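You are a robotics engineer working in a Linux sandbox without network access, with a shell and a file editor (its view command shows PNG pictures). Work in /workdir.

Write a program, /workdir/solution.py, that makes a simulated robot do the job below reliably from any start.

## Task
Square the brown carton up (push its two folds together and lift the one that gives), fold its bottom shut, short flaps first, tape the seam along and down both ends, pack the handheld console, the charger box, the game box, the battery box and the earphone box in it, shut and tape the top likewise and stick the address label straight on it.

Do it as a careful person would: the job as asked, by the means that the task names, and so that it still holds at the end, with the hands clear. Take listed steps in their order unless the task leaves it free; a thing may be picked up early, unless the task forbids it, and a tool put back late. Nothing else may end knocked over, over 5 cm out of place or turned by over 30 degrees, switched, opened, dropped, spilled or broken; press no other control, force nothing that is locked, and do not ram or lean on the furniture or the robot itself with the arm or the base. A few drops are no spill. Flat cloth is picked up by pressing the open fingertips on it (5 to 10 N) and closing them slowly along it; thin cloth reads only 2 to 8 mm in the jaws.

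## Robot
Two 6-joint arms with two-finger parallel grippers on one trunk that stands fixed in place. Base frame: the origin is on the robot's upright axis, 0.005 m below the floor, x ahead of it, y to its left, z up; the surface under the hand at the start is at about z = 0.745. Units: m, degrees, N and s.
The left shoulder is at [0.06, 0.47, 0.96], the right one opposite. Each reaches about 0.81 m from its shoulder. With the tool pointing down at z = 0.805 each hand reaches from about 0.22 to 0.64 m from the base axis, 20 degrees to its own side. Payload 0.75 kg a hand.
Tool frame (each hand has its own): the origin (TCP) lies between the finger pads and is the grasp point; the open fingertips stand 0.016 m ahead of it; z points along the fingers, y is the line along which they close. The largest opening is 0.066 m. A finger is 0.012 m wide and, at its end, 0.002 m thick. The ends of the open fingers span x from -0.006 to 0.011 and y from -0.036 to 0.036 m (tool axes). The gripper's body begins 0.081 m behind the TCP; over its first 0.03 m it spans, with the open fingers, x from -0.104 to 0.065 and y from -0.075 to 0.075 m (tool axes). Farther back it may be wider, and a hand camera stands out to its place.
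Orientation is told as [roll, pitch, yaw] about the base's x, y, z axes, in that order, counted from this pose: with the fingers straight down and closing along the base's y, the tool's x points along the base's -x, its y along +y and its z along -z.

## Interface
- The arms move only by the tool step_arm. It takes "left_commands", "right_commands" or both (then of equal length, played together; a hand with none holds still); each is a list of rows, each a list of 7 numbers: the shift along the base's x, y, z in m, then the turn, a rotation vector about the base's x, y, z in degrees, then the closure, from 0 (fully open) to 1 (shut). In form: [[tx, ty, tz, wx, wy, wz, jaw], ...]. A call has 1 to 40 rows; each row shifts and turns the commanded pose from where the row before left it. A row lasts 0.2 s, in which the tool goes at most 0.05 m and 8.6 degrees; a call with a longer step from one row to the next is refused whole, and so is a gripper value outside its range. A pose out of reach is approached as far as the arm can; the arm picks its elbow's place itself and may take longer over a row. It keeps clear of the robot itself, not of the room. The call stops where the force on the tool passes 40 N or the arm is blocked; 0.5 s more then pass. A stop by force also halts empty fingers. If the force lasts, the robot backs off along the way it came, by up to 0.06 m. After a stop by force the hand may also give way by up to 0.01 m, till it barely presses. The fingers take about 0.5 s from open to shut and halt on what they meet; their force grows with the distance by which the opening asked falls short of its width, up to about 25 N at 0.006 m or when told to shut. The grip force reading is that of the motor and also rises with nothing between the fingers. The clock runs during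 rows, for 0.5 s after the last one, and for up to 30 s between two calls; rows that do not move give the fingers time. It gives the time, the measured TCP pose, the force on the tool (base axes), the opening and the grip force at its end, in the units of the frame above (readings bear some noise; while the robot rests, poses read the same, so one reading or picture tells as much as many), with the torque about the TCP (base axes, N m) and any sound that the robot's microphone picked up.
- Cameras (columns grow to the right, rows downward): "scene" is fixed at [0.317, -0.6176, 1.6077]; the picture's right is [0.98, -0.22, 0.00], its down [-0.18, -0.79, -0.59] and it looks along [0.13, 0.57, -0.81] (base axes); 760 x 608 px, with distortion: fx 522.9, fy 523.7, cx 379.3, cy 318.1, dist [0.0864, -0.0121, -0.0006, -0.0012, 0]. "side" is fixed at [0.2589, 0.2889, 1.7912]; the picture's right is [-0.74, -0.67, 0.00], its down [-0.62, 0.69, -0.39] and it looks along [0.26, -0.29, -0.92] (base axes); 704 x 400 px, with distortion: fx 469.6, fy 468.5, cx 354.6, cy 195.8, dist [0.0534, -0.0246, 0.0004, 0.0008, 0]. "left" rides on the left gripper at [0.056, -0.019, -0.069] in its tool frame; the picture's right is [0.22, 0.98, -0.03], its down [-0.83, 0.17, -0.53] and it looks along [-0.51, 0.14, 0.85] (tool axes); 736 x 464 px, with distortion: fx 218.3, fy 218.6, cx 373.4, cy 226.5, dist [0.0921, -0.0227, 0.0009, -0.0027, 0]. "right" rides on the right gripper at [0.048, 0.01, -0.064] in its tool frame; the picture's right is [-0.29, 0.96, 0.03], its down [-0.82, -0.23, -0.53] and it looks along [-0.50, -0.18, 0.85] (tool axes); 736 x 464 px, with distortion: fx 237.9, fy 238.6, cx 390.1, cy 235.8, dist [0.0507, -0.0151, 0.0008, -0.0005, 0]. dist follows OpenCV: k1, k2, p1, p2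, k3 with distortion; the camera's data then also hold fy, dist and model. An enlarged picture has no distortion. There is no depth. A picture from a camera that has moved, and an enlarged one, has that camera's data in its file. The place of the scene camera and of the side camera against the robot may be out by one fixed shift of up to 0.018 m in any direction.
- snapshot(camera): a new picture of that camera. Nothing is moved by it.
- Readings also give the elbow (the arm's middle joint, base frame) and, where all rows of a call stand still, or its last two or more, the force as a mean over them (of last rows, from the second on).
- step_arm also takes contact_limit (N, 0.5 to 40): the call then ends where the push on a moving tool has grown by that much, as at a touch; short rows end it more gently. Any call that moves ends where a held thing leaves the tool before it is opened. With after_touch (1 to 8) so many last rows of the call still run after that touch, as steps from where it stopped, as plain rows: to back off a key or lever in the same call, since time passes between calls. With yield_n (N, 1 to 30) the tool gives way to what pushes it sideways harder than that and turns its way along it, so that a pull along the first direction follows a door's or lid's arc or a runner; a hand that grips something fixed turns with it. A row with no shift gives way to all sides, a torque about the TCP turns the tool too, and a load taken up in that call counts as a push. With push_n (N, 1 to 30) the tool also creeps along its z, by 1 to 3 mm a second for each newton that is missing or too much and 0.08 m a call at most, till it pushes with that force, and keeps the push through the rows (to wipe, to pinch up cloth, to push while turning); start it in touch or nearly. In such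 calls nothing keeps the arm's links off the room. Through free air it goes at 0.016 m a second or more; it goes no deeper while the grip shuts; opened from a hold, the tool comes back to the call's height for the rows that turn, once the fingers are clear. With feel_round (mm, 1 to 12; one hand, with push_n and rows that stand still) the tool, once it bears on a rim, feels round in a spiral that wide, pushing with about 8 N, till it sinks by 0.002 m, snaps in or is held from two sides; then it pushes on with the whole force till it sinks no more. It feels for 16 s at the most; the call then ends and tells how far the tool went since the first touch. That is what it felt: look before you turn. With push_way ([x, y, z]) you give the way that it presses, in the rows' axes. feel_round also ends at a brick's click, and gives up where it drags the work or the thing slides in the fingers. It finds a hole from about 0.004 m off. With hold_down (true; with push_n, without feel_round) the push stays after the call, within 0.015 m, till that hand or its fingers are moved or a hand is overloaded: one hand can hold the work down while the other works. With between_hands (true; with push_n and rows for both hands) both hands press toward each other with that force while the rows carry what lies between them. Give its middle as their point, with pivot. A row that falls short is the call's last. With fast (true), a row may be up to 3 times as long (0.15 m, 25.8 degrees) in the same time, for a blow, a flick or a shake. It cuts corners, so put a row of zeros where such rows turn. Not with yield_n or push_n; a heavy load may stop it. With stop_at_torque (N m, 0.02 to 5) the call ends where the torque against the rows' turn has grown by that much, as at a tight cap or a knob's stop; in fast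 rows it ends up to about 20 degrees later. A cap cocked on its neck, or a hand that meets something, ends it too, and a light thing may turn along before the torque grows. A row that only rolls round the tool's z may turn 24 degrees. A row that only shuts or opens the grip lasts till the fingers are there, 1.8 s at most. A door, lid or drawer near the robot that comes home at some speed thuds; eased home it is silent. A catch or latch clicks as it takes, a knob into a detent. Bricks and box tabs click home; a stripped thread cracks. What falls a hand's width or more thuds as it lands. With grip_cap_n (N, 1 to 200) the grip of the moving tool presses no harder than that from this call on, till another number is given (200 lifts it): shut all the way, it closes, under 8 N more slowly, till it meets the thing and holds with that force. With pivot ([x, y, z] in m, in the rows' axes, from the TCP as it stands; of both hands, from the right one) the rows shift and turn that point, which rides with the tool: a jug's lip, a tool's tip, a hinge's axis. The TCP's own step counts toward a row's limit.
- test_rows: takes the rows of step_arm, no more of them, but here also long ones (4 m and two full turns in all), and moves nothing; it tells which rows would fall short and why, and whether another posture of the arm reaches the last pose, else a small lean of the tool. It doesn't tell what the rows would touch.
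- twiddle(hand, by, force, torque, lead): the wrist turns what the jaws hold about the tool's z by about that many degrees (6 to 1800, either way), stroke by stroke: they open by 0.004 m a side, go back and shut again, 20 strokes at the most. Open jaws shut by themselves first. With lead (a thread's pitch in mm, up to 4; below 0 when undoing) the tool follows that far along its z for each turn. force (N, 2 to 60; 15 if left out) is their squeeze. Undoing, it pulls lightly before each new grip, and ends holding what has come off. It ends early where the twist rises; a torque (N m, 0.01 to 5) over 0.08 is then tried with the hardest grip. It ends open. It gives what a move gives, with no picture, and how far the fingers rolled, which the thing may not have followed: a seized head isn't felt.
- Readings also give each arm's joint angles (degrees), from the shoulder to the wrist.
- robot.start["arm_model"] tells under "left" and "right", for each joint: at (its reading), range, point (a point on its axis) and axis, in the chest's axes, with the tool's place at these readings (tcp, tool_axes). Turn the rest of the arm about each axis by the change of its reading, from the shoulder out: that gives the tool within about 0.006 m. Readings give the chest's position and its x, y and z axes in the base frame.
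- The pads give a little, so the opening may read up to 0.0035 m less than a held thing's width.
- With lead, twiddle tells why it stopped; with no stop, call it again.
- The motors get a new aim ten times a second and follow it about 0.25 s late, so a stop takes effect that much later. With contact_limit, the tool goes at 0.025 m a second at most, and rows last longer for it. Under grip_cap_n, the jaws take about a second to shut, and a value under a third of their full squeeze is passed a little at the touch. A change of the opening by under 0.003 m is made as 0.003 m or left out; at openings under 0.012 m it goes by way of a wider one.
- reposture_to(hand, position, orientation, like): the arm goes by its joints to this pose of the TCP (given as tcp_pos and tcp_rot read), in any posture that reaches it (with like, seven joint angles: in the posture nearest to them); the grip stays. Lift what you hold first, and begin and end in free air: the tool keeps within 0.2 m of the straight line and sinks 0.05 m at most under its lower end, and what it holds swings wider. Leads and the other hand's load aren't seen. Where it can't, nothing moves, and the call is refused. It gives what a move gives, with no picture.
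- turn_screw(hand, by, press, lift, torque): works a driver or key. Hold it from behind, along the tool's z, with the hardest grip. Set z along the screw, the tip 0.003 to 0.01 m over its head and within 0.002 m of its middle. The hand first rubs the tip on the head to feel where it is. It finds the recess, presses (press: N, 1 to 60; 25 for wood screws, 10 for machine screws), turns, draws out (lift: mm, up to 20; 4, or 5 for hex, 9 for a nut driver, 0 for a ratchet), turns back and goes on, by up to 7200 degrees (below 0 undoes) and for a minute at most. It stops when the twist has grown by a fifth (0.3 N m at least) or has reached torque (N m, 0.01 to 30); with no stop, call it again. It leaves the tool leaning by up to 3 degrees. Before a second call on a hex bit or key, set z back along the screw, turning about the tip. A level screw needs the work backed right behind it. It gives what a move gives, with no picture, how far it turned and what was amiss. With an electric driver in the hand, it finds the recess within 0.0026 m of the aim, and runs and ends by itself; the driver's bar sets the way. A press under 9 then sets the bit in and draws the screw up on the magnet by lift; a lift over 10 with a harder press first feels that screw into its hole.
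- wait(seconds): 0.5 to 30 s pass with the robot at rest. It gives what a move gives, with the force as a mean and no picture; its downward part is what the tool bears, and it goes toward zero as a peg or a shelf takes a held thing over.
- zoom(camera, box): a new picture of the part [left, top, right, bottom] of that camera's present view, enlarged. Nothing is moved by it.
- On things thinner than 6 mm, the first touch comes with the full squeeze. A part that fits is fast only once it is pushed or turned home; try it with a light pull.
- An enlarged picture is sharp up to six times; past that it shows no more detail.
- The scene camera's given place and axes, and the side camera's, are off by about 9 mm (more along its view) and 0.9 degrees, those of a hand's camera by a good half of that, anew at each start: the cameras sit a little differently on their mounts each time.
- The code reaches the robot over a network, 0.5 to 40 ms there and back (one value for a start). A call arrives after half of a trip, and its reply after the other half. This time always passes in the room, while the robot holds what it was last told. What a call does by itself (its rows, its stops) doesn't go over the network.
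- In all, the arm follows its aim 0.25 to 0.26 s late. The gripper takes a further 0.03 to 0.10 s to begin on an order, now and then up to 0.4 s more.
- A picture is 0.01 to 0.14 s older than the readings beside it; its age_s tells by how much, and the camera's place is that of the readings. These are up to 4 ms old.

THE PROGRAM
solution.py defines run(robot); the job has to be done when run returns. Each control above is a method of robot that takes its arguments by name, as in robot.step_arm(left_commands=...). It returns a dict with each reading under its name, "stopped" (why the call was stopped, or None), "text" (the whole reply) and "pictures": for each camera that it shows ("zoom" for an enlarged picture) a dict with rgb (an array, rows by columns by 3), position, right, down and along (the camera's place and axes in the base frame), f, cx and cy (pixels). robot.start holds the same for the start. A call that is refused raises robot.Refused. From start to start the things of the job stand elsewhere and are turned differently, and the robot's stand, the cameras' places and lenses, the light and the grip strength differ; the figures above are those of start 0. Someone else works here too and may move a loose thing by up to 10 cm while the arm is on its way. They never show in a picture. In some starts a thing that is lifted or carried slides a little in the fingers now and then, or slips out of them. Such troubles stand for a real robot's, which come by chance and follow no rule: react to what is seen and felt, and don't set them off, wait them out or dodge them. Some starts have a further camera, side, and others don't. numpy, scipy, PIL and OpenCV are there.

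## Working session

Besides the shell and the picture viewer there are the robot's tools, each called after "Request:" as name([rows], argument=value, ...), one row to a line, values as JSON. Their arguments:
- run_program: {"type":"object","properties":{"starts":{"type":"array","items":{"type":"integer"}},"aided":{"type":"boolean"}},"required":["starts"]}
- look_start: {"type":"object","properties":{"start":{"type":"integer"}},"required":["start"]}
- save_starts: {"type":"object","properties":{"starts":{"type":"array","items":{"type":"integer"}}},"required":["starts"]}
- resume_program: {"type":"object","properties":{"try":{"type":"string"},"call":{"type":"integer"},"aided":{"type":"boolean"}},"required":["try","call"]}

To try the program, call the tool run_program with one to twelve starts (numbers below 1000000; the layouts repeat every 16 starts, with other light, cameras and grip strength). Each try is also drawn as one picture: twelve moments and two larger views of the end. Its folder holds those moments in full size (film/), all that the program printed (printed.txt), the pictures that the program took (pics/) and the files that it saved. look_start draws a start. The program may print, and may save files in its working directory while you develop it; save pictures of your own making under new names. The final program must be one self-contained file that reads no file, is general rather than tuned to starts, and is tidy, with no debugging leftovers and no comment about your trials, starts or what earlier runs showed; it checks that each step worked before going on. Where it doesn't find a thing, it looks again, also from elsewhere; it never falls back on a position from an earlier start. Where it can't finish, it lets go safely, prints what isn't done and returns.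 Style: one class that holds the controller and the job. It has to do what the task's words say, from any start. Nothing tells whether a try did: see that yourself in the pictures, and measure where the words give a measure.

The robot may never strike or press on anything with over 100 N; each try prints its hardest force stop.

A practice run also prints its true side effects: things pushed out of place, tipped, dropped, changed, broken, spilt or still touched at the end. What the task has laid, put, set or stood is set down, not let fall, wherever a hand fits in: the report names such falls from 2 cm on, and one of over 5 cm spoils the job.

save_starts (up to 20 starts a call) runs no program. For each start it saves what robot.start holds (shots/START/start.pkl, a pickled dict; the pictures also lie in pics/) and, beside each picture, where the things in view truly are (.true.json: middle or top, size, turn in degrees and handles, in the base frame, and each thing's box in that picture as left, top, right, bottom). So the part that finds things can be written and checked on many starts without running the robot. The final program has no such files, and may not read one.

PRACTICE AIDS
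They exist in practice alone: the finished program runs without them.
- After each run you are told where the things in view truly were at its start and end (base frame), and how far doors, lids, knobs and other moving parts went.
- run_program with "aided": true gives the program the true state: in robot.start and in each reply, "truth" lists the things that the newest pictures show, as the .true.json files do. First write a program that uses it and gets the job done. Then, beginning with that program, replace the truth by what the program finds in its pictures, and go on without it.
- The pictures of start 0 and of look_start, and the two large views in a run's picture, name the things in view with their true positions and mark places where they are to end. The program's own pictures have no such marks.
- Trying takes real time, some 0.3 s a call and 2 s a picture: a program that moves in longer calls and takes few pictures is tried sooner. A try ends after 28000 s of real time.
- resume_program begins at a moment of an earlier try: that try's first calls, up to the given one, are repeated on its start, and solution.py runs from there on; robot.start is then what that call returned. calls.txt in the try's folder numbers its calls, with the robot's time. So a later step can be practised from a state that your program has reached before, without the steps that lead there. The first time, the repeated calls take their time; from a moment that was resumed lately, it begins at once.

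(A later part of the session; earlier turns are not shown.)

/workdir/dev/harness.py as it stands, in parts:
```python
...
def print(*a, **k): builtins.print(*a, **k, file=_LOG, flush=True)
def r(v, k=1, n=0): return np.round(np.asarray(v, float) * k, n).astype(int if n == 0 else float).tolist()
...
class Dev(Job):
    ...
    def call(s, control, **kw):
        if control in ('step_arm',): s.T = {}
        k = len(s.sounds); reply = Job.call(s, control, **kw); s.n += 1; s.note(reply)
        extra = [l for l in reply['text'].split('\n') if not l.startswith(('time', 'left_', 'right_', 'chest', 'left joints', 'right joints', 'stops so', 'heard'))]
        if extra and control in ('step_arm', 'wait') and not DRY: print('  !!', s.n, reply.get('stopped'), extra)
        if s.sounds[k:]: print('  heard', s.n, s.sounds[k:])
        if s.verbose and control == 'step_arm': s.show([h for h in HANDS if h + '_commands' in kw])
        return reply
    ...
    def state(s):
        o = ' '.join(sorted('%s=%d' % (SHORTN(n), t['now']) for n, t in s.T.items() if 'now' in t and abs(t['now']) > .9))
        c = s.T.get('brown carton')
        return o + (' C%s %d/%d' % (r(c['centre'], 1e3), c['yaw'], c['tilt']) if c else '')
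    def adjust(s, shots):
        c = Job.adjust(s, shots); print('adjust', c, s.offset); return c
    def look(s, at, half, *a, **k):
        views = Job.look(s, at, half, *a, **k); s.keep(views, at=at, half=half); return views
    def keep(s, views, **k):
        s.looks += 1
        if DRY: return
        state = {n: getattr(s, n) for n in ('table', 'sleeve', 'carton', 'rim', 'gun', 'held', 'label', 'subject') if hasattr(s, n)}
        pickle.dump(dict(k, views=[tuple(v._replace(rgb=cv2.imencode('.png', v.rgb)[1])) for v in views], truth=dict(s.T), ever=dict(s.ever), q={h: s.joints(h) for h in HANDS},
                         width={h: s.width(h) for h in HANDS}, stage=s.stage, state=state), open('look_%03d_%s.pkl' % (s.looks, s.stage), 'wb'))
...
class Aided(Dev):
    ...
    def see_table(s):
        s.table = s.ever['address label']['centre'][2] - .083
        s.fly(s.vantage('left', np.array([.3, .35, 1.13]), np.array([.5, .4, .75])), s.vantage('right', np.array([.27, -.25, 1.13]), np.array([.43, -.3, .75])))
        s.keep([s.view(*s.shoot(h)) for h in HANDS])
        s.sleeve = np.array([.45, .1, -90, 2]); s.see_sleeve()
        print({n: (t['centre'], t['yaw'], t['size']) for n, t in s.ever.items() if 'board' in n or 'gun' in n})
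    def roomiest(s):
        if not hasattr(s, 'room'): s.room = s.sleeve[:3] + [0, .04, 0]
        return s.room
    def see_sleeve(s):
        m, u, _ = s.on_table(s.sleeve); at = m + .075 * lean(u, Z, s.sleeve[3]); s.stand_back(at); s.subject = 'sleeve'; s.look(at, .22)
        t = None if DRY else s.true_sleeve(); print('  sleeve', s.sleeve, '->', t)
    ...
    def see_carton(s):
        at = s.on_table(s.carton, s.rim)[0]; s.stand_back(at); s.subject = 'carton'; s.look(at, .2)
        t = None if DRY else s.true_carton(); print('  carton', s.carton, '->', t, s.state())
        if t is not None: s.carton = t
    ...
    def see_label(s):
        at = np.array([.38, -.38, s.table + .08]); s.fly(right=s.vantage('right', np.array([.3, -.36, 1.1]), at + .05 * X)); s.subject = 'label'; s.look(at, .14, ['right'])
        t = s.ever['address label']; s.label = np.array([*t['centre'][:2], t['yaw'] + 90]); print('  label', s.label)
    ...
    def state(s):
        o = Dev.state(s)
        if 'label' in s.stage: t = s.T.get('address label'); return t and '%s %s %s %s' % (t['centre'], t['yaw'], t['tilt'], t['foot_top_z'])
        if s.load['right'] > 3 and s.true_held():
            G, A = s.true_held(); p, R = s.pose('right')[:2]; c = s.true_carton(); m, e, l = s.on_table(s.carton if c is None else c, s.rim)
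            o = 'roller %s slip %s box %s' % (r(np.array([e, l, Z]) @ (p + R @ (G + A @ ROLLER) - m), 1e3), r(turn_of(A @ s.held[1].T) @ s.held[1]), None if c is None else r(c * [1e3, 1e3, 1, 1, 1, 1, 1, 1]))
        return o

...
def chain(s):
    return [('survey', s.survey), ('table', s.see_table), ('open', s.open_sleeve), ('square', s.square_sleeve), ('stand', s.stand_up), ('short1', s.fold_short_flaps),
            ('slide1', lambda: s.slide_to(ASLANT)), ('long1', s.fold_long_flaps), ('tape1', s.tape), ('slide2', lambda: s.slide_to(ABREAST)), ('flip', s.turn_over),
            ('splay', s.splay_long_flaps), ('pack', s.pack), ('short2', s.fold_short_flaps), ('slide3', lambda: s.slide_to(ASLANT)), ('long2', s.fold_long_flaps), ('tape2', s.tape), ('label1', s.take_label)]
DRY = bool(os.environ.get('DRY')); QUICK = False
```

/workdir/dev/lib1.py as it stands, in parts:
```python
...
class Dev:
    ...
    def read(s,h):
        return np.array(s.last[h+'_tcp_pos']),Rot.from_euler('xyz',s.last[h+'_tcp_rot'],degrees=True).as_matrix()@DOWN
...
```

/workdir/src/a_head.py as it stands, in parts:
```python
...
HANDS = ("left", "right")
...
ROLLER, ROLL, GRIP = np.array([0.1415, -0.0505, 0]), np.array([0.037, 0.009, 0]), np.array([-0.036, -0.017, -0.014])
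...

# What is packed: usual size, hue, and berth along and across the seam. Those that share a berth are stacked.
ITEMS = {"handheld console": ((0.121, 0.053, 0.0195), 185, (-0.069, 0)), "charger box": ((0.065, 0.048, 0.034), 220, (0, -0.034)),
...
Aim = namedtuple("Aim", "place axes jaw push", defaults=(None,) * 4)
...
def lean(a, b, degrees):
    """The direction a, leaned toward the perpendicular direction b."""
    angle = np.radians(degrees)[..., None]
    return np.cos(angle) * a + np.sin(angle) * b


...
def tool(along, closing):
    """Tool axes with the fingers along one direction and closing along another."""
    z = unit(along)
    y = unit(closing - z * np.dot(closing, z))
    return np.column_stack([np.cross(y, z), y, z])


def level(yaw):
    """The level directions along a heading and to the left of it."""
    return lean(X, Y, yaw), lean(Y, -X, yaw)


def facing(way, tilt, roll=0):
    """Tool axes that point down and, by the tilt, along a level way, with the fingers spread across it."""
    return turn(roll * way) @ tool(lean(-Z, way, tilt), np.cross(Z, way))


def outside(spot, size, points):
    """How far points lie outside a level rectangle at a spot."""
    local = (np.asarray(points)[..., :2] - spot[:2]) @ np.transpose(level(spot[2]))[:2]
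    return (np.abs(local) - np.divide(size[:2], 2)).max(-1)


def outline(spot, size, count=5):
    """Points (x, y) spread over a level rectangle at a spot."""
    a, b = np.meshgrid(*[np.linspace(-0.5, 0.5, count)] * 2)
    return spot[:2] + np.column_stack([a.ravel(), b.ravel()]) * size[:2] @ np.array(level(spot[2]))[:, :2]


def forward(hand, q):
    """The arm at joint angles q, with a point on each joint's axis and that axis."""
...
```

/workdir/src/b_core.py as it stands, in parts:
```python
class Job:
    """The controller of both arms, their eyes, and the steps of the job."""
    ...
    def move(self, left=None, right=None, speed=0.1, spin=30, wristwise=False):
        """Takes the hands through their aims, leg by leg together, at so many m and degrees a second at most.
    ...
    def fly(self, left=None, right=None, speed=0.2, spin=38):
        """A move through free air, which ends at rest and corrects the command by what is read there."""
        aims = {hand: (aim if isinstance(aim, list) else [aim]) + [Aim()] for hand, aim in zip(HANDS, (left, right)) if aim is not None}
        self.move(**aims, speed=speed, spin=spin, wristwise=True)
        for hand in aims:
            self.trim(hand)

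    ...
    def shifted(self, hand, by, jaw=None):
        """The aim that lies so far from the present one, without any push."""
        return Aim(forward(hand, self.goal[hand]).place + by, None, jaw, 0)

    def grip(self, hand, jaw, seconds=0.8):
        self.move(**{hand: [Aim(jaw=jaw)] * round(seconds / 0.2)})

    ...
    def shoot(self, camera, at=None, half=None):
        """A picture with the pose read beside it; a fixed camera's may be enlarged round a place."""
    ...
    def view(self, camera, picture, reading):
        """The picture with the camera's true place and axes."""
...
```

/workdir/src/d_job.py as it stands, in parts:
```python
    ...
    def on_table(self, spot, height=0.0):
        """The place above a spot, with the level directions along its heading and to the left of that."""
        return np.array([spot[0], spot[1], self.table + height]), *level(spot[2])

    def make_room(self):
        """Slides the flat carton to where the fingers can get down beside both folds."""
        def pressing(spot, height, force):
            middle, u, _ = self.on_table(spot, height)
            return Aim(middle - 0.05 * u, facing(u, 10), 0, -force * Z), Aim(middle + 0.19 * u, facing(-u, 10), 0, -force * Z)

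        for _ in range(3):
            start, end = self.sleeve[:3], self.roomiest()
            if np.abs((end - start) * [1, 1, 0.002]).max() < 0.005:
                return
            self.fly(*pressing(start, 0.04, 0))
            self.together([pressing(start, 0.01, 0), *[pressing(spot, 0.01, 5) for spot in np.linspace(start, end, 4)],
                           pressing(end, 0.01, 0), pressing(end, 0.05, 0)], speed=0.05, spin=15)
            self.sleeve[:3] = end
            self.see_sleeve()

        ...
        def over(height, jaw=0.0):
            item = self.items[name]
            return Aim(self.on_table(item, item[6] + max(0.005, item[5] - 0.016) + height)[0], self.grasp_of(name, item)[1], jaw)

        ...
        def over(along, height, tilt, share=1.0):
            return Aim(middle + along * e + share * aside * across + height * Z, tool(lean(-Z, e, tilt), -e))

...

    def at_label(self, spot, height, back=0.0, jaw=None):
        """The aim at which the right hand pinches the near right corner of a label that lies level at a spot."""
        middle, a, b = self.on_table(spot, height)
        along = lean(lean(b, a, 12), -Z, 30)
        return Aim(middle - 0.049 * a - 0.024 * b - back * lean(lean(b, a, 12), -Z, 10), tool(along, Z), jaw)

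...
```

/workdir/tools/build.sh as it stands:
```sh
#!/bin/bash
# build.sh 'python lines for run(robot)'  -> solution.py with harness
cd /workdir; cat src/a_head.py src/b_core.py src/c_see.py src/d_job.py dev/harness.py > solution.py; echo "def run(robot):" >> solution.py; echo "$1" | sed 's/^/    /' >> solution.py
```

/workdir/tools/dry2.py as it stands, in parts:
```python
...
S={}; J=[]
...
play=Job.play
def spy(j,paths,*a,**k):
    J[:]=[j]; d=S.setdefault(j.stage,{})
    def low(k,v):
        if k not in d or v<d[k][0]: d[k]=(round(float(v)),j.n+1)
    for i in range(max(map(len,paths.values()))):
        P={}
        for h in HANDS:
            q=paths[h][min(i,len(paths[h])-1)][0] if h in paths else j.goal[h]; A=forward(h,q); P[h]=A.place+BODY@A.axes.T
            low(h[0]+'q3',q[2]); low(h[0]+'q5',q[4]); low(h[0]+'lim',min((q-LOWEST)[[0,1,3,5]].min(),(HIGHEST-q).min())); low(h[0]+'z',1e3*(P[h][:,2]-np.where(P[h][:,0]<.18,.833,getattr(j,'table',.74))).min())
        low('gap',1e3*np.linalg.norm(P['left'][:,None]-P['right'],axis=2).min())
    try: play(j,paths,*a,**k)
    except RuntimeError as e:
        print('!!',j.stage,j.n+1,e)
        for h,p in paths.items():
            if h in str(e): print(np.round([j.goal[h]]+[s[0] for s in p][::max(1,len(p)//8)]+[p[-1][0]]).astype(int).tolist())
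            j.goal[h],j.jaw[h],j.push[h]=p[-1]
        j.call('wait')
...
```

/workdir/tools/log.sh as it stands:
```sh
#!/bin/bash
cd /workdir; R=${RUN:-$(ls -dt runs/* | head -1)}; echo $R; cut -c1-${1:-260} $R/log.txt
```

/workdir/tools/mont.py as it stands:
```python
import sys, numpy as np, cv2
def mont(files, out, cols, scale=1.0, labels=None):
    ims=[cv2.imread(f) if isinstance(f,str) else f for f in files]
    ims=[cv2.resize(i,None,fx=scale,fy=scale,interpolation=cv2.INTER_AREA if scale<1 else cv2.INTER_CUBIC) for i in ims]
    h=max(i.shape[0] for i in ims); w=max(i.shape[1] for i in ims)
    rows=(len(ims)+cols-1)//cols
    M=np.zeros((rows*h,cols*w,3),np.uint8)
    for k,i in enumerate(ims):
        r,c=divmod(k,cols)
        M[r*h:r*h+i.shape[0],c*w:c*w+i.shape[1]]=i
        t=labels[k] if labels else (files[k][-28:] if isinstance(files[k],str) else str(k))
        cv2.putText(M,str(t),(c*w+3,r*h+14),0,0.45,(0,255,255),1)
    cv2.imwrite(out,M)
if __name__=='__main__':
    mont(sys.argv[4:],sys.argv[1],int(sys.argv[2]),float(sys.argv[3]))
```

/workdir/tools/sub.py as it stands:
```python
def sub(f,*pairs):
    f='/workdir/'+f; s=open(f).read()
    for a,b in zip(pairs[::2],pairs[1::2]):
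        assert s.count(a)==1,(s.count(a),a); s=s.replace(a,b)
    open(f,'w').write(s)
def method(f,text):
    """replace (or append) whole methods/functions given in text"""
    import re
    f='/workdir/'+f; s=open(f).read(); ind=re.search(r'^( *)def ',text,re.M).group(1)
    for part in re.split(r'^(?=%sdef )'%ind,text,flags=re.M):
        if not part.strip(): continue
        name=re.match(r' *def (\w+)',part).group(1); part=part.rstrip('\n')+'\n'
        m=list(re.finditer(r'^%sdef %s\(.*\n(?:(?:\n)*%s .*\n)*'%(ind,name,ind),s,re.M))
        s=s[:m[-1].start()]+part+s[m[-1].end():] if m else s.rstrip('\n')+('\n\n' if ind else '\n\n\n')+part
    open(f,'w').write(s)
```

```bash
cd /workdir && tools/log.sh 200; python3 tools/mont.py tmp/m.png 4 .6 $(ls runs/069_start9/pics/*png | tail -8)
```

```text
runs/069_start9
== label call 371 t 680 cpu 0
   372 r [343, -372, 1008] err [-1, -1, 0] F [0, 1, -2] w 66 q3 106 [0.39, -0.376, 0.823] -91.0 0 [0.823, 0.824]
  label [ 0.39  -0.376 -1.   ]
   376 r [329, -441, 829] err [-1, 2, -2] F [-2, 1, -1] w 24 q3 137 [0.39, -0.376, 0.823] -91.0 0 [0.823, 0.824]
   379 r [340, -401, 823] err [0, -2, 0] F [0, 0, -2] w 24 q3 139 [0.39, -0.376, 0.823] -91.0 0 [0.823, 0.824]
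   382 r [340, -400, 825] err [0, -1, 2] F [-2, -5, 7] w 3 q3 139 [0.39, -0.375, 0.826] -91.0 0 [0.822, 0.831]
== pinched call 384 t 689 cpu 1
   385 r [341, -398, 831] err [0, 1, 3] F [1, 4, 2] w 0 q3 139 [0.39, -0.375, 0.831] -91.0 0 [0.823, 0.838]
   386 r [340, -400, 835] err [-1, 0, 0] F [-2, 2, -1] w 0 q3 140 [0.389, -0.377, 0.833] -91.0 5 [0.823, 0.843]
   387 r [342, -400, 849] err [1, -1, -1] F [-2, 0, -1] w 0 q3 140 [0.391, -0.378, 0.84] -90.0 19 [0.823, 0.857]
   388 r [342, -399, 880] err [1, 0, 0] F [1, 0, 0] w 0 q3 139 [0.389, -0.383, 0.856] -88.0 38 [0.823, 0.888]
   391 r [340, -399, 939] err [-1, 1, -1] F [1, 0, 0] w 0 q3 137 [0.386, -0.384, 0.912] -87.0 41 [0.876, 0.947]
== end call 391 t 696 cpu 1
```

View /workdir/tmp/m.png

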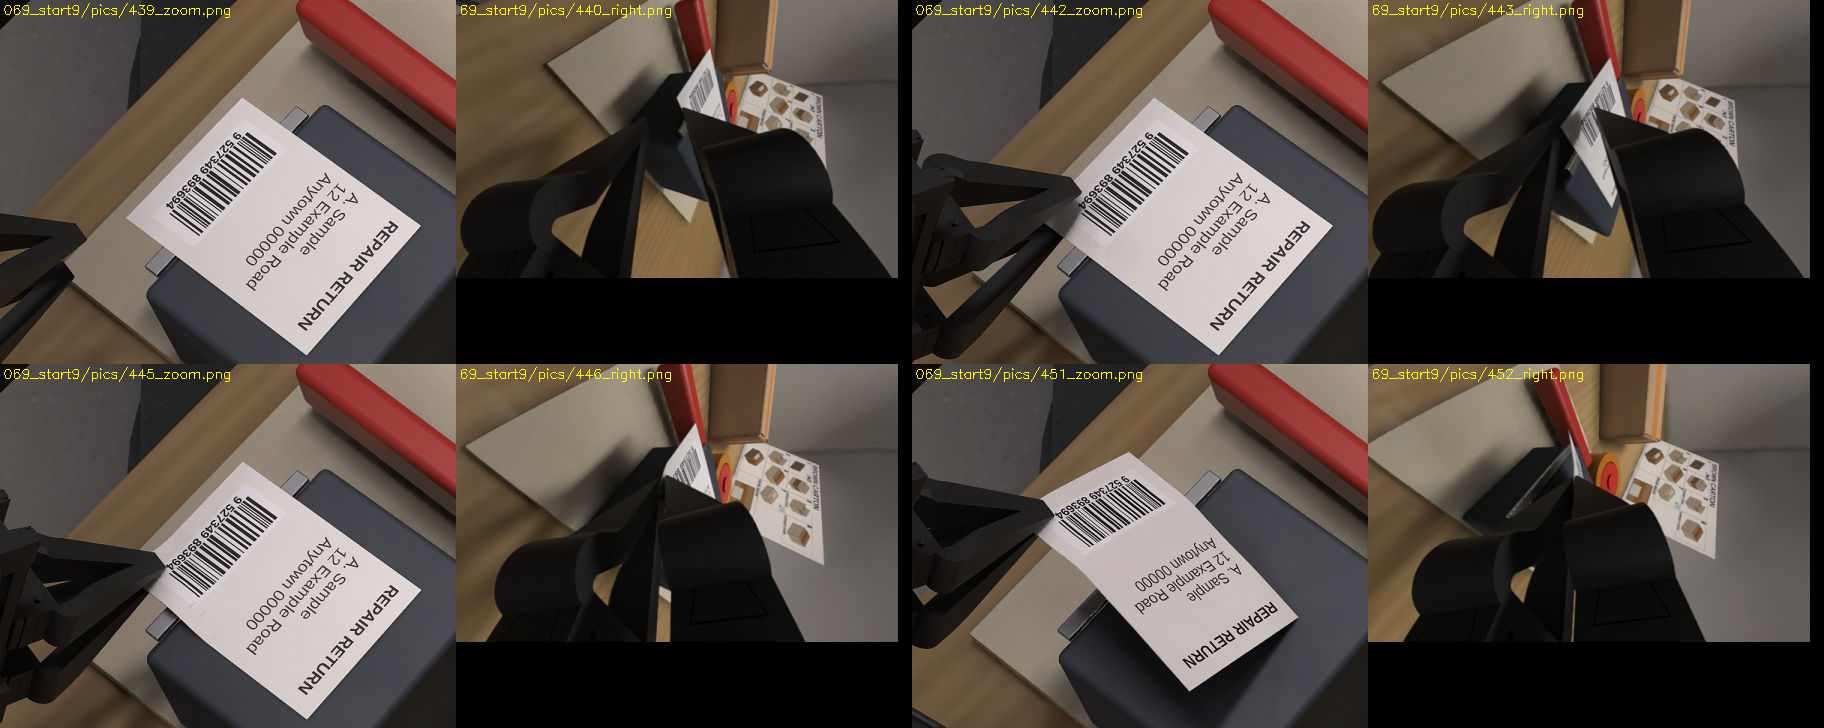

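```bash
cd /workdir; sed -i 's/def at_label(self, spot, height, back=0.0, jaw=None):/def at_label(self, spot, height, back=0.0, jaw=None, pitch=30):/; s/lean(lean(b, a, 12), -Z, 30)/lean(lean(b, a, 12), -Z, pitch)/' src/d_job.py; tools/build.sh "s=Aided(robot,'069_start9/end')
def f():
    m,e,l=s.on_table(s.carton,s.rim+.002); spot=s.carton[:3]-.03*l; at=m-.03*l; P=lambda c=('scene','side'): s.peek(at,.1,c); print(spot)
    s.fly(right=[s.at_label(spot,.24,pitch=6),s.at_label(spot,.18,pitch=6)],speed=.12); P(); s.save('over')
    for h in (.165,.155,.145,.135): s.move(right=s.at_label(spot,h,pitch=6), speed=0.02)
    P(); s.move(right=s.at_label(spot,.125,pitch=8), speed=0.02); s.move(right=s.at_label(spot,.118,pitch=10), speed=0.02); P(); s.save('laid')
    p=at+.035*e; s.fly(Aim(p+.05*Z,facing(e,30),.3)); s.move([Aim(p+.005*Z),Aim(p,push=-8*Z)],speed=.04); s.move(Aim(p-.045*e),speed=.03); P(('scene',))
    s.grip('right',.85); s.move(right=s.at_label(spot,.122,.04,pitch=10), speed=0.02); P(('scene',))
drive(s,[('label',f)],verbose=('label',))"
```

```text
(no output)
```

Request:
resume_program(try="069_start9", call=391, aided=true)

```text
start 9: the program ran to its end; ended at 727 s after 21 calls; force stops 0; side effects: pk label is still touched; picture: runs/070_start9/film.png
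truly, at the start (base frame, m): brown carton middle [0.445, 0.083, 0.742], turned -89.0 degrees; handheld console middle [0.365, 0.463, 0.758], turned -125.0 degrees; brown carton inside top [0.4, 0.082, 0.819], turned -89.0 degrees; charger box middle [0.446, 0.345, 0.766], turned 147.0 degrees; game box middle [0.476, 0.452, 0.758], turned -5.0 degrees; battery box middle [0.55, 0.344, 0.759], turned -125.0 degrees; earphone box middle [0.582, 0.459, 0.762], turned -120.0 degrees; address label middle [0.39, -0.376, 0.823], turned -91.0 degrees; brown carton back bottom flap middle [0.359, -0.069, 0.751], turned to 0.0 degrees (shut 90.0, open 0.0); brown carton right bottom flap middle [0.363, -0.104, 0.744], turned to -0.0 degrees (shut 90.0, open 0.0); brown carton back wall middle [0.448, -0.067, 0.751], turned to 178.0 degrees (shut 90.0, open 0.0); brown carton front bottom flap middle [0.356, 0.081, 0.742], turned to 0.0 degrees (shut 90.0, open 0.0); brown carton right wall middle [0.448, -0.102, 0.744], turned to 2.0 degrees (shut 90.0, open 0.0); brown carton left bottom flap middle [0.359, 0.116, 0.748], turned to 0.0 degrees (shut 90.0, open 0.0); brown carton left wall middle [0.444, 0.118, 0.748], turned to 2.0 degrees (shut 90.0, open 0.0); brown carton back top flap middle [0.536, -0.065, 0.751], turned to 0.0 degrees (shut 90.0, open 0.0)
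truly, at the end (base frame, m): brown carton middle [0.471, 0.046, 0.792], turned -39.0 degrees; address label middle [0.403, -0.029, 0.847], turned -126.0 degrees; brown carton back top flap middle [0.4, -0.045, 0.843], turned to 90.3 degrees (shut 90.0, open 0.0); brown carton front top flap middle [0.447, 0.016, 0.843], turned to 90.3 degrees (shut 90.0, open 0.0); brown carton left top flap middle [0.366, 0.032, 0.839], turned to 90.0 degrees (shut 90.0, open 0.0); brown carton back wall middle [0.376, -0.074, 0.792], turned to 90.4 degrees (shut 90.0, open 0.0); brown carton right top flap middle [0.481, -0.06, 0.839], turned to 90.0 degrees (shut 90.0, open 0.0); brown carton back bottom flap middle [0.4, -0.045, 0.742], turned to 90.0 degrees (shut 90.0, open 0.0); brown carton left wall middle [0.336, 0.056, 0.792], turned to 89.6 degrees (shut 90.0, open 0.0); brown carton right wall middle [0.511, -0.084, 0.792], turned to 89.6 degrees (shut 90.0, open 0.0); red tape gun middle [0.456, -0.257, 0.777], turned -3.0 degrees; cream job board middle [0.456, -0.318, 0.744], turned -91.0 degrees; label feeder middle [0.416, -0.376, 0.786], turned -91.0 degrees; carton leaflet middle [0.786, 0.022, 0.873], turned -91.0 degrees
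truly, parts that move: brown carton back bottom flap turns from 90 (shut) to 0 (open) degrees: 0 at the start, 0 to 90 on the way, 90 at the end; brown carton right bottom flap turns from 90 (shut) to 0 (open) degrees: -0 at the start, -0 to -0 on the way, -0 at the end; brown carton back wall turns from 90 (shut) to 0 (open) degrees: 178 at the start, 90.4 to 178 on the way, 90.4 at the end; brown carton front bottom flap turns from 90 (shut) to 0 (open) degrees: 0 at the start, 0 to 0 on the way, 0 at the end; brown carton right wall turns from 90 (shut) to 0 (open) degrees: 2 at the start, 2 to 89.6 on the way, 89.6 at the end; brown carton left bottom flap turns from 90 (shut) to 0 (open) degrees: 0 at the start, 0 to 0 on the way, 0 at the end; brown carton left wall turns from 90 (shut) to 0 (open) degrees: 2 at the start, 2 to 89.6 on the way, 89.6 at the end; brown carton back top flap turns from 90 (shut) to 0 (open) degrees: 0 at the start, 0 to 90.3 on the way, 90.3 at the end
```

```bash
cd /workdir && tools/log.sh 200; python3 tools/mont.py tmp/m.png 4 .6 $(ls runs/070_start9/pics/*png | tail -8)
```

```text
runs/070_start9
== label call 391 t 696 cpu 0
[  0.405  -0.038 -38.48 ]
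   392 r [349, -124, 970] err [-2, -98, 50] F [1, 3, -1] w 0 q3 125 [0.376, -0.141, 0.924] -156.0 61 [0.868, 0.979]
   393 r [351, -26, 918] err [-1, 0, -2] F [0, 0, -1] w 0 q3 125 [0.403, -0.036, 0.898] -127.0 25 [0.875, 0.922]
== over call 395 t 708 cpu 0
   396 r [353, -27, 907] err [2, 0, 2] F [0, 1, -1] w 0 q3 124 [0.405, -0.036, 0.887] -128.0 24 [0.863, 0.911]
   397 r [354, -27, 898] err [2, -1, 3] F [0, 1, -1] w 0 q3 124 [0.405, -0.037, 0.878] -128.0 25 [0.854, 0.902]
   398 r [354, -27, 889] err [2, 0, 4] F [2, 2, -2] w 0 q3 124 [0.406, -0.036, 0.87] -128.0 24 [0.846, 0.893]
   399 r [354, -27, 879] err [2, 0, 4] F [0, 1, -1] w 0 q3 123 [0.407, -0.036, 0.864] -128.0 20 [0.845, 0.883]
   402 r [354, -27, 868] err [3, -1, 3] F [1, 1, -1] w 0 q3 123 [0.41, -0.036, 0.857] -128.0 14 [0.845, 0.869]
   403 r [353, -27, 861] err [1, -1, 3] F [1, 2, -2] w 0 q3 123 [0.409, -0.035, 0.853] -128.0 10 [0.845, 0.862]
== laid call 405 t 716 cpu 0
   406 l [432, -58, 900] err [-1, 2, 4] F [1, -2, 0] w 46 q3 57 [0.41, -0.035, 0.853] -128.0 10 [0.845, 0.862]
   407 l [432, -62, 851] err [0, -2, 5] F [-1, -1, 14] w 46 q3 61 [0.41, -0.035, 0.853] -128.0 17 [0.845, 0.862]
   408 l [404, -35, 854] err [7, -3, 8] F [4, -3, 10] w 46 q3 77 [0.404, -0.029, 0.851] -126.0 8 [0.845, 0.857]
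   410 r [349, -23, 859] err [-3, 3, 1] F [-2, 2, 0] w 10 q3 123 [0.404, -0.03, 0.852] -126.0 0 [0.845, 0.86]
   411 r [322, -52, 871] err [1, 0, 2] F [1, 0, -1] w 10 q3 131 [0.403, -0.029, 0.847] -126.0 0 [0.845, 0.849]
== end call 412 t 727 cpu 0
```

View /workdir/tmp/m.png

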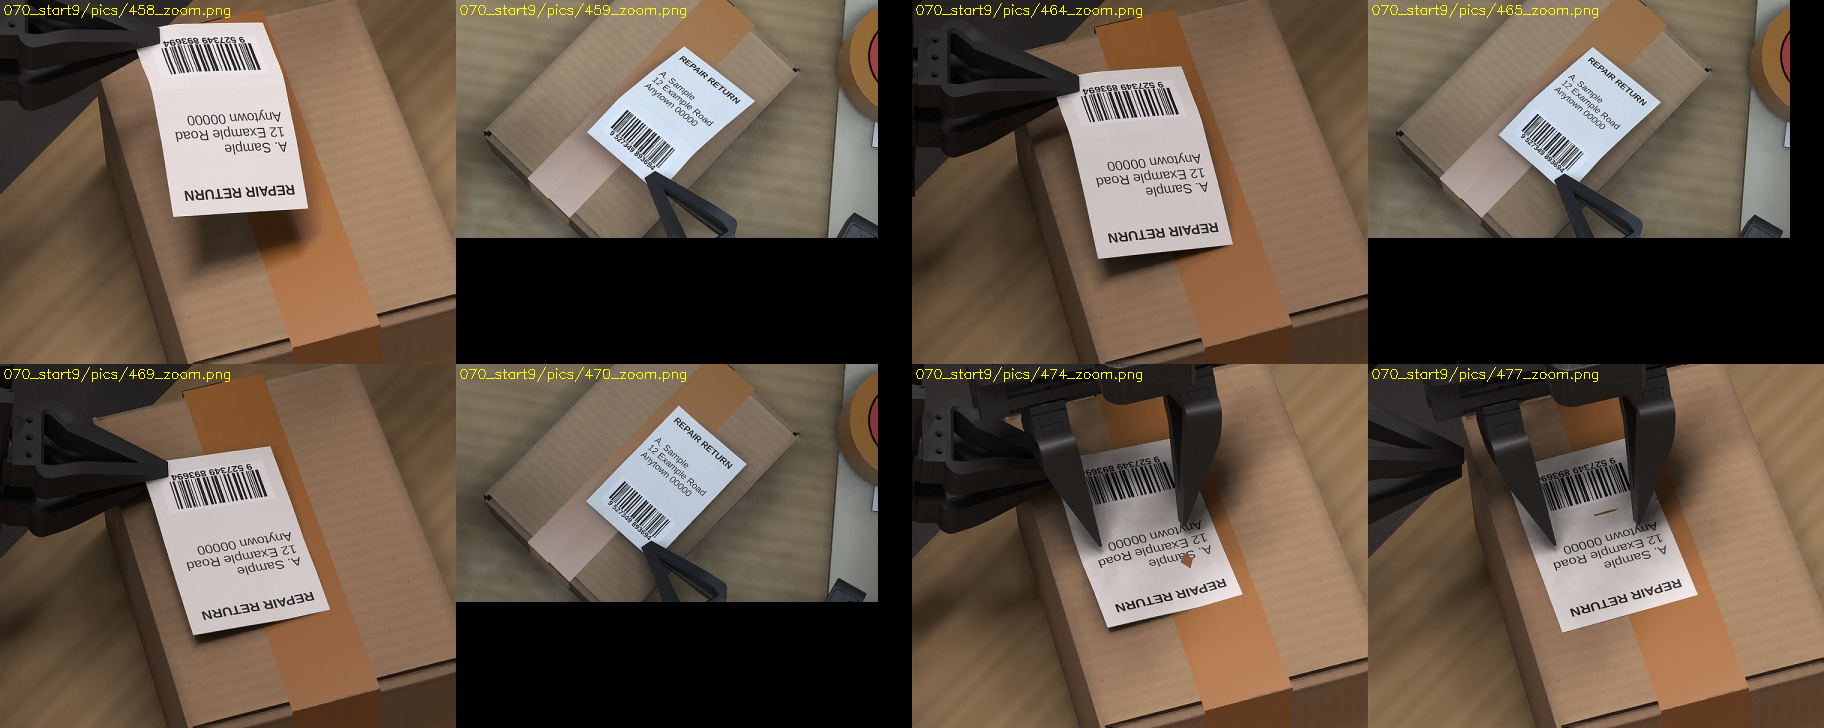

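```bash
cd /workdir && tools/build.sh "s=Aided(robot,'070_start9/over')
def f():
    m,e,l=s.on_table(s.carton,s.rim+.002); spot=s.carton[:3]-.03*l; at=m-.03*l; P=lambda c=('scene',): s.peek(at,.1,c); print(spot)
    p=at+.04*e; s.fly(Aim(p+.06*Z,facing(e,30),.3))
    s.move(right=s.at_label(spot,.121,pitch=3), speed=0.03); P()
    s.move([Aim(p+.005*Z),Aim(p+.003*Z,push=-6*Z)],speed=.04); P()
    s.grip('right',.85); s.move(right=s.at_label(spot,.122,.04,pitch=6), speed=0.02); P(); s.move(right=s.at_label(spot,.2,.06,pitch=20))
    for u in np.linspace(.048,-.048,7):
        s.move([s.shifted('left',.012*Z),Aim(at+u*e+.013*Z),Aim(at+u*e+.003*Z),Aim(push=-9*Z),Aim()],speed=.06)
    s.move(s.shifted('left',.05*Z)); P()
    s.move([Aim(at+.02*e+.003*Z),Aim(push=-9*Z)],speed=.05); s.move(Aim(at-.03*e+.003*Z),speed=.03);  s.move(s.shifted('left',.1*Z)); P(('scene','side'))
drive(s,[('label',f)],verbose=('label',))"
```

```text
(no output)
```

Request:
resume_program(try="070_start9", call=395, aided=true)

```text
start 9: the program ran to its end; ended at 748 s after 23 calls; force stops 0; side effects: none; picture: runs/071_start9/film.png
truly, at the start (base frame, m): brown carton middle [0.445, 0.083, 0.742], turned -89.0 degrees; handheld console middle [0.365, 0.463, 0.758], turned -125.0 degrees; brown carton inside top [0.4, 0.082, 0.819], turned -89.0 degrees; charger box middle [0.446, 0.345, 0.766], turned 147.0 degrees; game box middle [0.476, 0.452, 0.758], turned -5.0 degrees; battery box middle [0.55, 0.344, 0.759], turned -125.0 degrees; earphone box middle [0.582, 0.459, 0.762], turned -120.0 degrees; address label middle [0.39, -0.376, 0.823], turned -91.0 degrees; brown carton back bottom flap middle [0.359, -0.069, 0.751], turned to 0.0 degrees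 (shut 90.0, open 0.0); brown carton right bottom flap middle [0.363, -0.104, 0.744], turned to -0.0 degrees (shut 90.0, open 0.0); brown carton back wall middle [0.448, -0.067, 0.751], turned to 178.0 degrees (shut 90.0, open 0.0); brown carton front bottom flap middle [0.356, 0.081, 0.742], turned to 0.0 degrees (shut 90.0, open 0.0); brown carton right wall middle [0.448, -0.102, 0.744], turned to 2.0 degrees (shut 90.0, open 0.0); brown carton left bottom flap middle [0.359, 0.116, 0.748], turned to 0.0 degrees (shut 90.0, open 0.0); brown carton left wall middle [0.444, 0.118, 0.748], turned to 2.0 degrees (shut 90.0, open 0.0); brown carton back top flap middle [0.536, -0.065, 0.751], turned to 0.0 degrees (shut 90.0, open 0.0)
truly, at the end (base frame, m): brown carton middle [0.465, 0.051, 0.792], turned -40.0 degrees; address label middle [0.4, -0.027, 0.845], turned -129.0 degrees; brown carton back top flap middle [0.392, -0.038, 0.843], turned to 90.3 degrees (shut 90.0, open 0.0); brown carton left top flap middle [0.36, 0.039, 0.839], turned to 90.0 degrees (shut 90.0, open 0.0); brown carton front top flap middle [0.441, 0.022, 0.843], turned to 90.3 degrees (shut 90.0, open 0.0); brown carton right top flap middle [0.473, -0.056, 0.839], turned to 90.0 degrees (shut 90.0, open 0.0); brown carton back wall middle [0.368, -0.068, 0.792], turned to 90.4 degrees (shut 90.0, open 0.0); brown carton left wall middle [0.33, 0.063, 0.792], turned to 89.6 degrees (shut 90.0, open 0.0); brown carton right wall middle [0.502, -0.08, 0.792], turned to 89.6 degrees (shut 90.0, open 0.0); red tape gun middle [0.456, -0.257, 0.777], turned -3.0 degrees; cream job board middle [0.456, -0.318, 0.744], turned -91.0 degrees; label feeder middle [0.416, -0.376, 0.786],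 turned -91.0 degrees; carton leaflet middle [0.786, 0.022, 0.873], turned -91.0 degrees
truly, parts that move: brown carton back bottom flap turns from 90 (shut) to 0 (open) degrees: 0 at the start, 0 to 0 on the way, 0 at the end; brown carton right bottom flap turns from 90 (shut) to 0 (open) degrees: -0 at the start, -0 to 89.7 on the way, 89.7 at the end; brown carton back wall turns from 90 (shut) to 0 (open) degrees: 178 at the start, 90.4 to 178 on the way, 90.4 at the end; brown carton front bottom flap turns from 90 (shut) to 0 (open) degrees: 0 at the start, 0 to 0 on the way, 0 at the end; brown carton right wall turns from 90 (shut) to 0 (open) degrees: 2 at the start, 2 to 89.6 on the way, 89.6 at the end; brown carton left bottom flap turns from 90 (shut) to 0 (open) degrees: 0 at the start, 0 to 0 on the way, 0 at the end; brown carton left wall turns from 90 (shut) to 0 (open) degrees: 2 at the start, 2 to 89.6 on the way, 89.6 at the end; brown carton back top flap turns from 90 (shut) to 0 (open) degrees: 0 at the start, 0 to 90.3 on the way, 90.3 at the end
```

```bash
cd /workdir && tools/log.sh 200; python3 tools/mont.py tmp/m.png 3 .6 $(ls runs/071_start9/pics/*png | tail -6)
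```

```text
runs/071_start9
== label call 395 t 709 cpu 0
[  0.405  -0.038 -38.48 ]
   396 l [438, -60, 909] err [2, 3, 3] F [2, -3, 0] w 46 q3 53 [0.403, -0.036, 0.899] -127.0 24 [0.875, 0.922]
   397 r [353, -27, 863] err [1, 0, 2] F [1, 1, -1] w 0 q3 122 [0.409, -0.035, 0.855] -128.0 12 [0.845, 0.865]
   399 l [433, -66, 851] err [-3, -3, 2] F [0, -1, 6] w 46 q3 59 [0.409, -0.034, 0.854] -128.0 22 [0.845, 0.862]
   401 r [352, -25, 864] err [1, 1, 3] F [0, 1, -1] w 10 q3 122 [0.408, -0.034, 0.854] -128.0 8 [0.845, 0.863]
   402 r [324, -54, 870] err [3, -3, 1] F [0, 1, -2] w 10 q3 131 [0.407, -0.034, 0.847] -128.0 5 [0.845, 0.85]
   404 r [308, -64, 951] err [2, 0, 0] F [0, 1, 0] w 10 q3 132 [0.407, -0.034, 0.847] -128.0 5 [0.845, 0.849]
   405 l [442, -68, 851] err [-1, -1, 2] F [1, -3, 12] w 46 q3 55 [0.407, -0.034, 0.845] -128.0 0 [0.845, 0.845]
   406 l [429, -61, 851] err [-1, -3, 2] F [2, -5, 13] w 46 q3 62 [0.407, -0.034, 0.845] -128.0 0 [0.845, 0.845]
   407 l [418, -52, 851] err [1, -4, 2] F [5, -9, 12] w 45 q3 68 [0.407, -0.034, 0.845] -128.0 0 [0.845, 0.845]
   408 l [404, -41, 851] err [-1, -3, 2] F [1, -2, 11] w 46 q3 74 [0.407, -0.034, 0.845] -128.0 0 [0.845, 0.845]
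   409 l [391, -30, 851] err [-1, -2, 2] F [1, -1, 13] w 46 q3 79 [0.407, -0.034, 0.845] -128.0 0 [0.845, 0.845]
   410 l [381, -20, 851] err [1, -2, 2] F [3, -5, 11] w 46 q3 84 [0.407, -0.034, 0.845] -128.0 0 [0.845, 0.845]
   411 l [366, -13, 851] err [-1, -5, 2] F [1, -3, 10] w 46 q3 88 [0.407, -0.034, 0.845] -128.0 0 [0.845, 0.845]
   412 l [365, -12, 895] err [-3, -4, -4] F [-1, 0, -1] w 46 q3 85 [0.405, -0.031, 0.845] -129.0 0 [0.845, 0.845]
   414 l [416, -55, 868] err [-5, -5, 19] F [-6, 11, 19] w 46 q3 67 [0.405, -0.031, 0.845] -129.0 0 [0.845, 0.845]
   415 l [384, -20, 851] err [2, -1, 2] F [2, -2, 7] w 46 q3 83 [0.401, -0.028, 0.845] -129.0 0 [0.845, 0.845]
   416 l [379, -20, 948] err [-3, -1, -1] F [0, 0, 0] w 46 q3 75 [0.4, -0.027, 0.845] -129.0 0 [0.845, 0.845]
== end call 418 t 748 cpu 0
```

View /workdir/tmp/m.png

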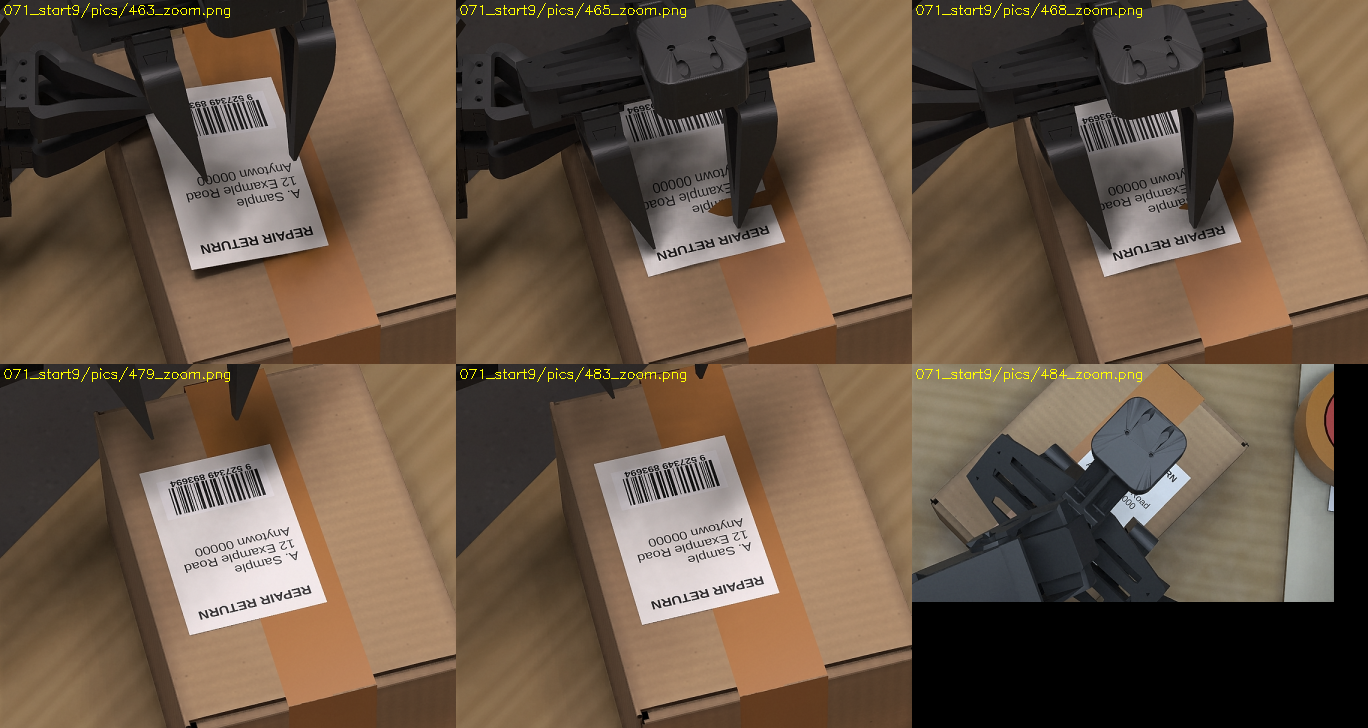

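```bash
cd /workdir; cat > tmp/ed.py <<'EOF'
exec(open('/workdir/tools/sub.py').read())
method('src/d_job.py','''
    def at_label(self, spot, height, pitch, back=0.0, jaw=None):
        """The aim at which the right hand, from the right, pinches the near corner of a label that lies level at a spot."""
        middle, a, b = self.on_table(spot, height)
        way = lean(b, a, np.interp(self.label[0], (0.29, 0.37), (2, 12)))
        return Aim(middle - 0.049 * a - 0.023 * b - back * lean(way, -Z, 10), tool(lean(way, -Z, pitch), Z), jaw)

    def take_label(self):
        self.see_label()
        pitch = np.interp(self.label[0], (0.29, 0.37), (42, 30))
        self.fly(right=[self.at_label(self.label, height, pitch, 0.04, 0.65) for height in (0.16, 0.083)])
        self.move(right=self.at_label(self.label, 0.083, pitch), speed=0.04)
        self.grip("right", 1)
        self.move(right=self.at_label(self.label, 0.14, pitch), speed=0.025)
        self.move(right=self.at_label(self.label, 0.26, 30))

    def stick_label(self):
        """Lays the label along the seam, holds it with the left hand while the right lets go, and presses it down all over."""
        self.take_label()
        middle, e, across = self.on_table(self.carton, self.rim + 0.005)
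        spot, middle = self.carton[:3] - 0.029 * across, middle - 0.027 * across
        self.fly(right=[self.at_label(spot, 0.26, 6), self.at_label(spot, 0.18, 6)], speed=0.12)
        self.see_label_in_hand(spot)
        self.fly(Aim(middle + 0.04 * e + 0.06 * Z, facing(e, 30), 0.3))
        self.move(right=self.at_label(spot, 0.12, 3), speed=0.03)
        self.move([Aim(middle + 0.04 * e), Aim(push=-6 * Z)], speed=0.04)
        self.grip("right", 0.85)
        self.move(right=self.at_label(spot, 0.122, 6, 0.04), speed=0.02)
        self.fly(right=[self.at_label(spot, 0.14, 20, 0.06), self.at_label(spot + [0, -0.15, 0], 0.22, 45, 0.06)])
        for jaw, first in ((0.2, 0.048), (0.7, -0.048)):
            for along in np.linspace(first, -first, 7):
                self.move([self.shifted("left", 0.012 * Z), Aim(middle + along * e + 0.012 * Z, jaw=jaw), Aim(middle + along * e), Aim(push=-8 * Z)], speed=0.06)
        self.move(self.shifted("left", 0.06 * Z))
        self.see_carton()
''')
sub('src/d_job.py','''    def make_room(self):''','''    def roomiest(self):
        """The spot for the flat carton that leaves the fingers room beside the boards and the tape roll."""
        def room(spot):
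            middle, u, away = self.on_table(spot)
            fingers = np.array([middle + along * u + aside * away for along in (-0.125, 0.272) for aside in (-0.04, 0, 0.04)])
            card = outline(np.r_[(middle + 0.075 * u)[:2], spot[2]], (0.375, 0.25), 9)
            gaps = [outside(board, BOARD, points).min() + spare for board in self.boards for points, spare in ((fingers, 0), (card, 0.015))]
            return min(0.02, np.linalg.norm(fingers - roll, axis=1).min() - 0.068, *gaps)

        middle, a, b = self.on_table(self.gun)
        roll, best = middle + ROLL @ np.array([a, b, Z]), np.array([0.46, 0.11, -90])
        spots = best + np.mgrid[-0.04:0.05:0.02, -0.05:0.05:0.005, -16:17:4].reshape(3, -1).T
        merits = [room(spot) - np.sum(((spot - best) * [1, 1, 0.003]) ** 2) for spot in (self.sleeve[:3], *spots)]
        return self.sleeve[:3] if merits[0] > max(merits) - 0.004 else spots[np.argmax(merits[1:])]

    def make_room(self):''')
sub('src/a_head.py','''# What is packed''','''BOARD, LABEL = (0.24, 0.34), (0.114, 0.076)

# What is packed''')
sub('dev/harness.py',"""    def roomiest(s):
        if not hasattr(s, 'room'): s.room = s.sleeve[:3] + [0, .04, 0]
        return s.room
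""","""    def roomiest(s):
        o = Job.roomiest(s); print('  room', s.sleeve[:3], o); return o
    def see_label_in_hand(s, spot):
        s.subject = 'hanging'; s.look(s.on_table(spot, .16)[0], .12)
""",
"""        print({n: (t['centre'], t['yaw'], t['size']) for n, t in s.ever.items() if 'board' in n or 'gun' in n})
""","""        S = lambda n: np.array([*s.ever[n]['centre'][:2], s.ever[n]['yaw']]); L = S('address label'); a, b = level(L[2] + 90)
        s.boards = [L + .065 * a + .058 * b] + [S(n) for n in s.ever if n == 'black job board']; s.gun = S('red tape gun') if 'red tape gun' in s.ever else L + .059 * a + .118 * b + [0, 0, 90]
        print('  boards', s.boards, s.gun, s.ever.get('cream job board', {}).get('size'), s.ever.get('brown carton', {}).get('size'))
""","('label1', s.take_label)","('label', s.stick_label)",
"s.keep([s.view(*s.shoot(h)) for h in HANDS])","s.subject = 'sides'; s.keep([s.view(*s.shoot(h)) for h in HANDS])",
"""        c = Job.adjust(s, shots); print('adjust', c, s.offset); return c""","""        c = Job.adjust(s, shots); print('adjust', c, s.offset)
        pickle.dump([(c, dict(p, rgb=cv2.imencode('.png', p['rgb'])[1]), g) for c, p, g in shots], open('shots.pkl', 'wb')); return c""",
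"print('  carton', s.carton, '->', t, s.state())","print('  carton', r(s.carton * K8), '->', t is not None and r(t * K8))",
"DRY = bool(","K8 = np.array([1e3, 1e3, 1, 1, 1, 1, 1, 1])\nDRY = bool(",
"if s.sounds[k:]: print(","if set(s.sounds[k:]) - {'rip'}: print(")
EOF
python3 tmp/ed.py; tools/build.sh "s=Aided(robot); drive(s,chain(s))"; for n in 3 1 ; do python3 tools/dry2.py $n; grep -E "room|boards" tmp/log.txt; done; du -sh runs; df -h . | tail -1
```

```text
!! label 338 the right hand cannot get to [ 0.35 -0.02  0.93]
[[-33, -35, 149, 56, 91, -29], [-18, -29, 140, 49, 89, -32], [23, -20, 120, 19, 83, -42], [241, 222, 185, -11, 76, -52], [-223, 134, 163, -40, 69, -63], [85, -19, 142, -70, 62, -73], [77, -1, 131, -100, 55, -84], [70, 4, 131, -130, 48, -94], [62, 10, 126, -159, 41, -104], [62, 23, 127, -164, 55, -98], [62, 23, 127, -164, 55, -98]]
table 
open lz=46@20 gap=55@10
square lz=20@33 gap=48@31
stand lq3=43@43 lq5=14@43 lz=41@42
short1 gap=43@56
slide1 
long1 gap=29@73
tape1 lq3=46@119 rz=-4@86 gap=41@104
slide2 
flip lz=29@141 rz=29@141
splay gap=43@148
pack lq3=43@246 llim=8@232
short2 gap=43@259
slide3 lq5=15@268
long2 rq5=20@275 gap=29@276
tape2 rq5=19@306 rz=-20@289 gap=39@307
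label lq3=49@364 rq5=21@364 rlim=-1059@338 rz=-363@338 gap=37@344
t 641
  boards [array([   0.368,   -0.32 , -104.   ]), array([  0.594,   0.367, -24.   ])] [  0.376  -0.261 -14.   ] None [0.22, 0.101, 0.004]
  room [  0.45   0.1  -90.  ] [   0.42     0.095 -106.   ]
  room [   0.42     0.095 -106.   ] [   0.42     0.095 -106.   ]
table 
open lz=46@13
square lz=20@26 gap=48@24
stand lq3=47@36 lq5=13@36 lz=27@34
short1 gap=43@49
slide1 
long1 gap=29@66
tape1 lq3=49@113 rq5=18@79 gap=41@97
slide2 
flip lz=29@135 rz=29@135
splay gap=43@142
pack lq3=44@234 llim=7@215
short2 gap=43@247
slide3 lq5=13@256 rq5=21@255
long2 rq5=17@263 gap=29@264
tape2 rq5=17@294 rz=28@301 gap=39@295
label lq3=51@353 rq5=20@353 rz=3@335 gap=40@332
t 637
  boards [array([  0.479,  -0.35 , -96.   ]), array([   0.568,    0.354, -117.   ])] [ 0.479 -0.29  -6.   ] None [0.22, 0.101, 0.004]
  room [  0.45   0.1  -90.  ] [  0.45   0.1  -90.  ]
1.5G	runs
/dev/vda        252G  3.2G   78G   4% /
```

```bash
cd /workdir && cat > tmp/ed.py <<'EOF'
exec(open('/workdir/tools/sub.py').read())
sub('tools/dry2.py',"    try: play(j,paths,*a,**k)","""    if str(j.n+1) in sys.argv[2:]:
        for h,p in paths.items():
            for s in p[::max(1,len(p)//8)]+p[-1:]: print(j.n+1,h,s[0].round().astype(int),forward(h,s[0]).place.round(3),forward(h,s[0]).wrist.round(3))
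    try: play(j,paths,*a,**k)""")
sub('src/d_job.py',"self.fly(right=[self.at_label(spot, 0.26, 6), ","self.fly(right=[self.at_label((0.5, -0.28, -10), 0.26, 25), self.at_label(spot, 0.24, 6), ")
EOF
python3 tmp/ed.py; tools/build.sh "s=Aided(robot); drive(s,chain(s))"; python3 tools/dry2.py 3 289 | grep -E "^289|label"
```

```text
289 right [ 62  12 132 -50  48 -68] [ 0.308 -0.264  0.823] [ 0.199 -0.208  1.   ]
289 right [ 61  14 132 -52  46 -67] [ 0.314 -0.265  0.812] [ 0.204 -0.209  0.99 ]
289 right [ 60  16 132 -54  45 -65] [ 0.319 -0.267  0.802] [ 0.21  -0.211  0.98 ]
289 right [ 59  18 132 -56  43 -64] [ 0.325 -0.268  0.792] [ 0.216 -0.212  0.969]
289 right [ 58  20 131 -58  42 -62] [ 0.331 -0.27   0.782] [ 0.221 -0.213  0.959]
289 right [ 57  22 131 -60  41 -60] [ 0.336 -0.271  0.772] [ 0.227 -0.215  0.949]
289 right [ 57  22 131 -61  40 -59] [ 0.336 -0.271  0.772] [ 0.226 -0.218  0.95 ]
289 right [ 56  21 132 -63  38 -56] [ 0.337 -0.27   0.772] [ 0.225 -0.223  0.95 ]
289 right [ 56  20 134 -66  36 -53] [ 0.337 -0.27   0.772] [ 0.224 -0.229  0.951]
289 right [ 55  20 135 -69  35 -50] [ 0.337 -0.269  0.772] [ 0.222 -0.234  0.951]
289 right [ 55  19 136 -72  33 -46] [ 0.337 -0.269  0.772] [ 0.221 -0.24   0.951]
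289 right [ 55  19 136 -72  33 -46] [ 0.337 -0.269  0.772] [ 0.221 -0.24   0.951]
label lq3=49@365 rq5=21@365 rlim=7@348 rz=10@334 gap=37@345
```

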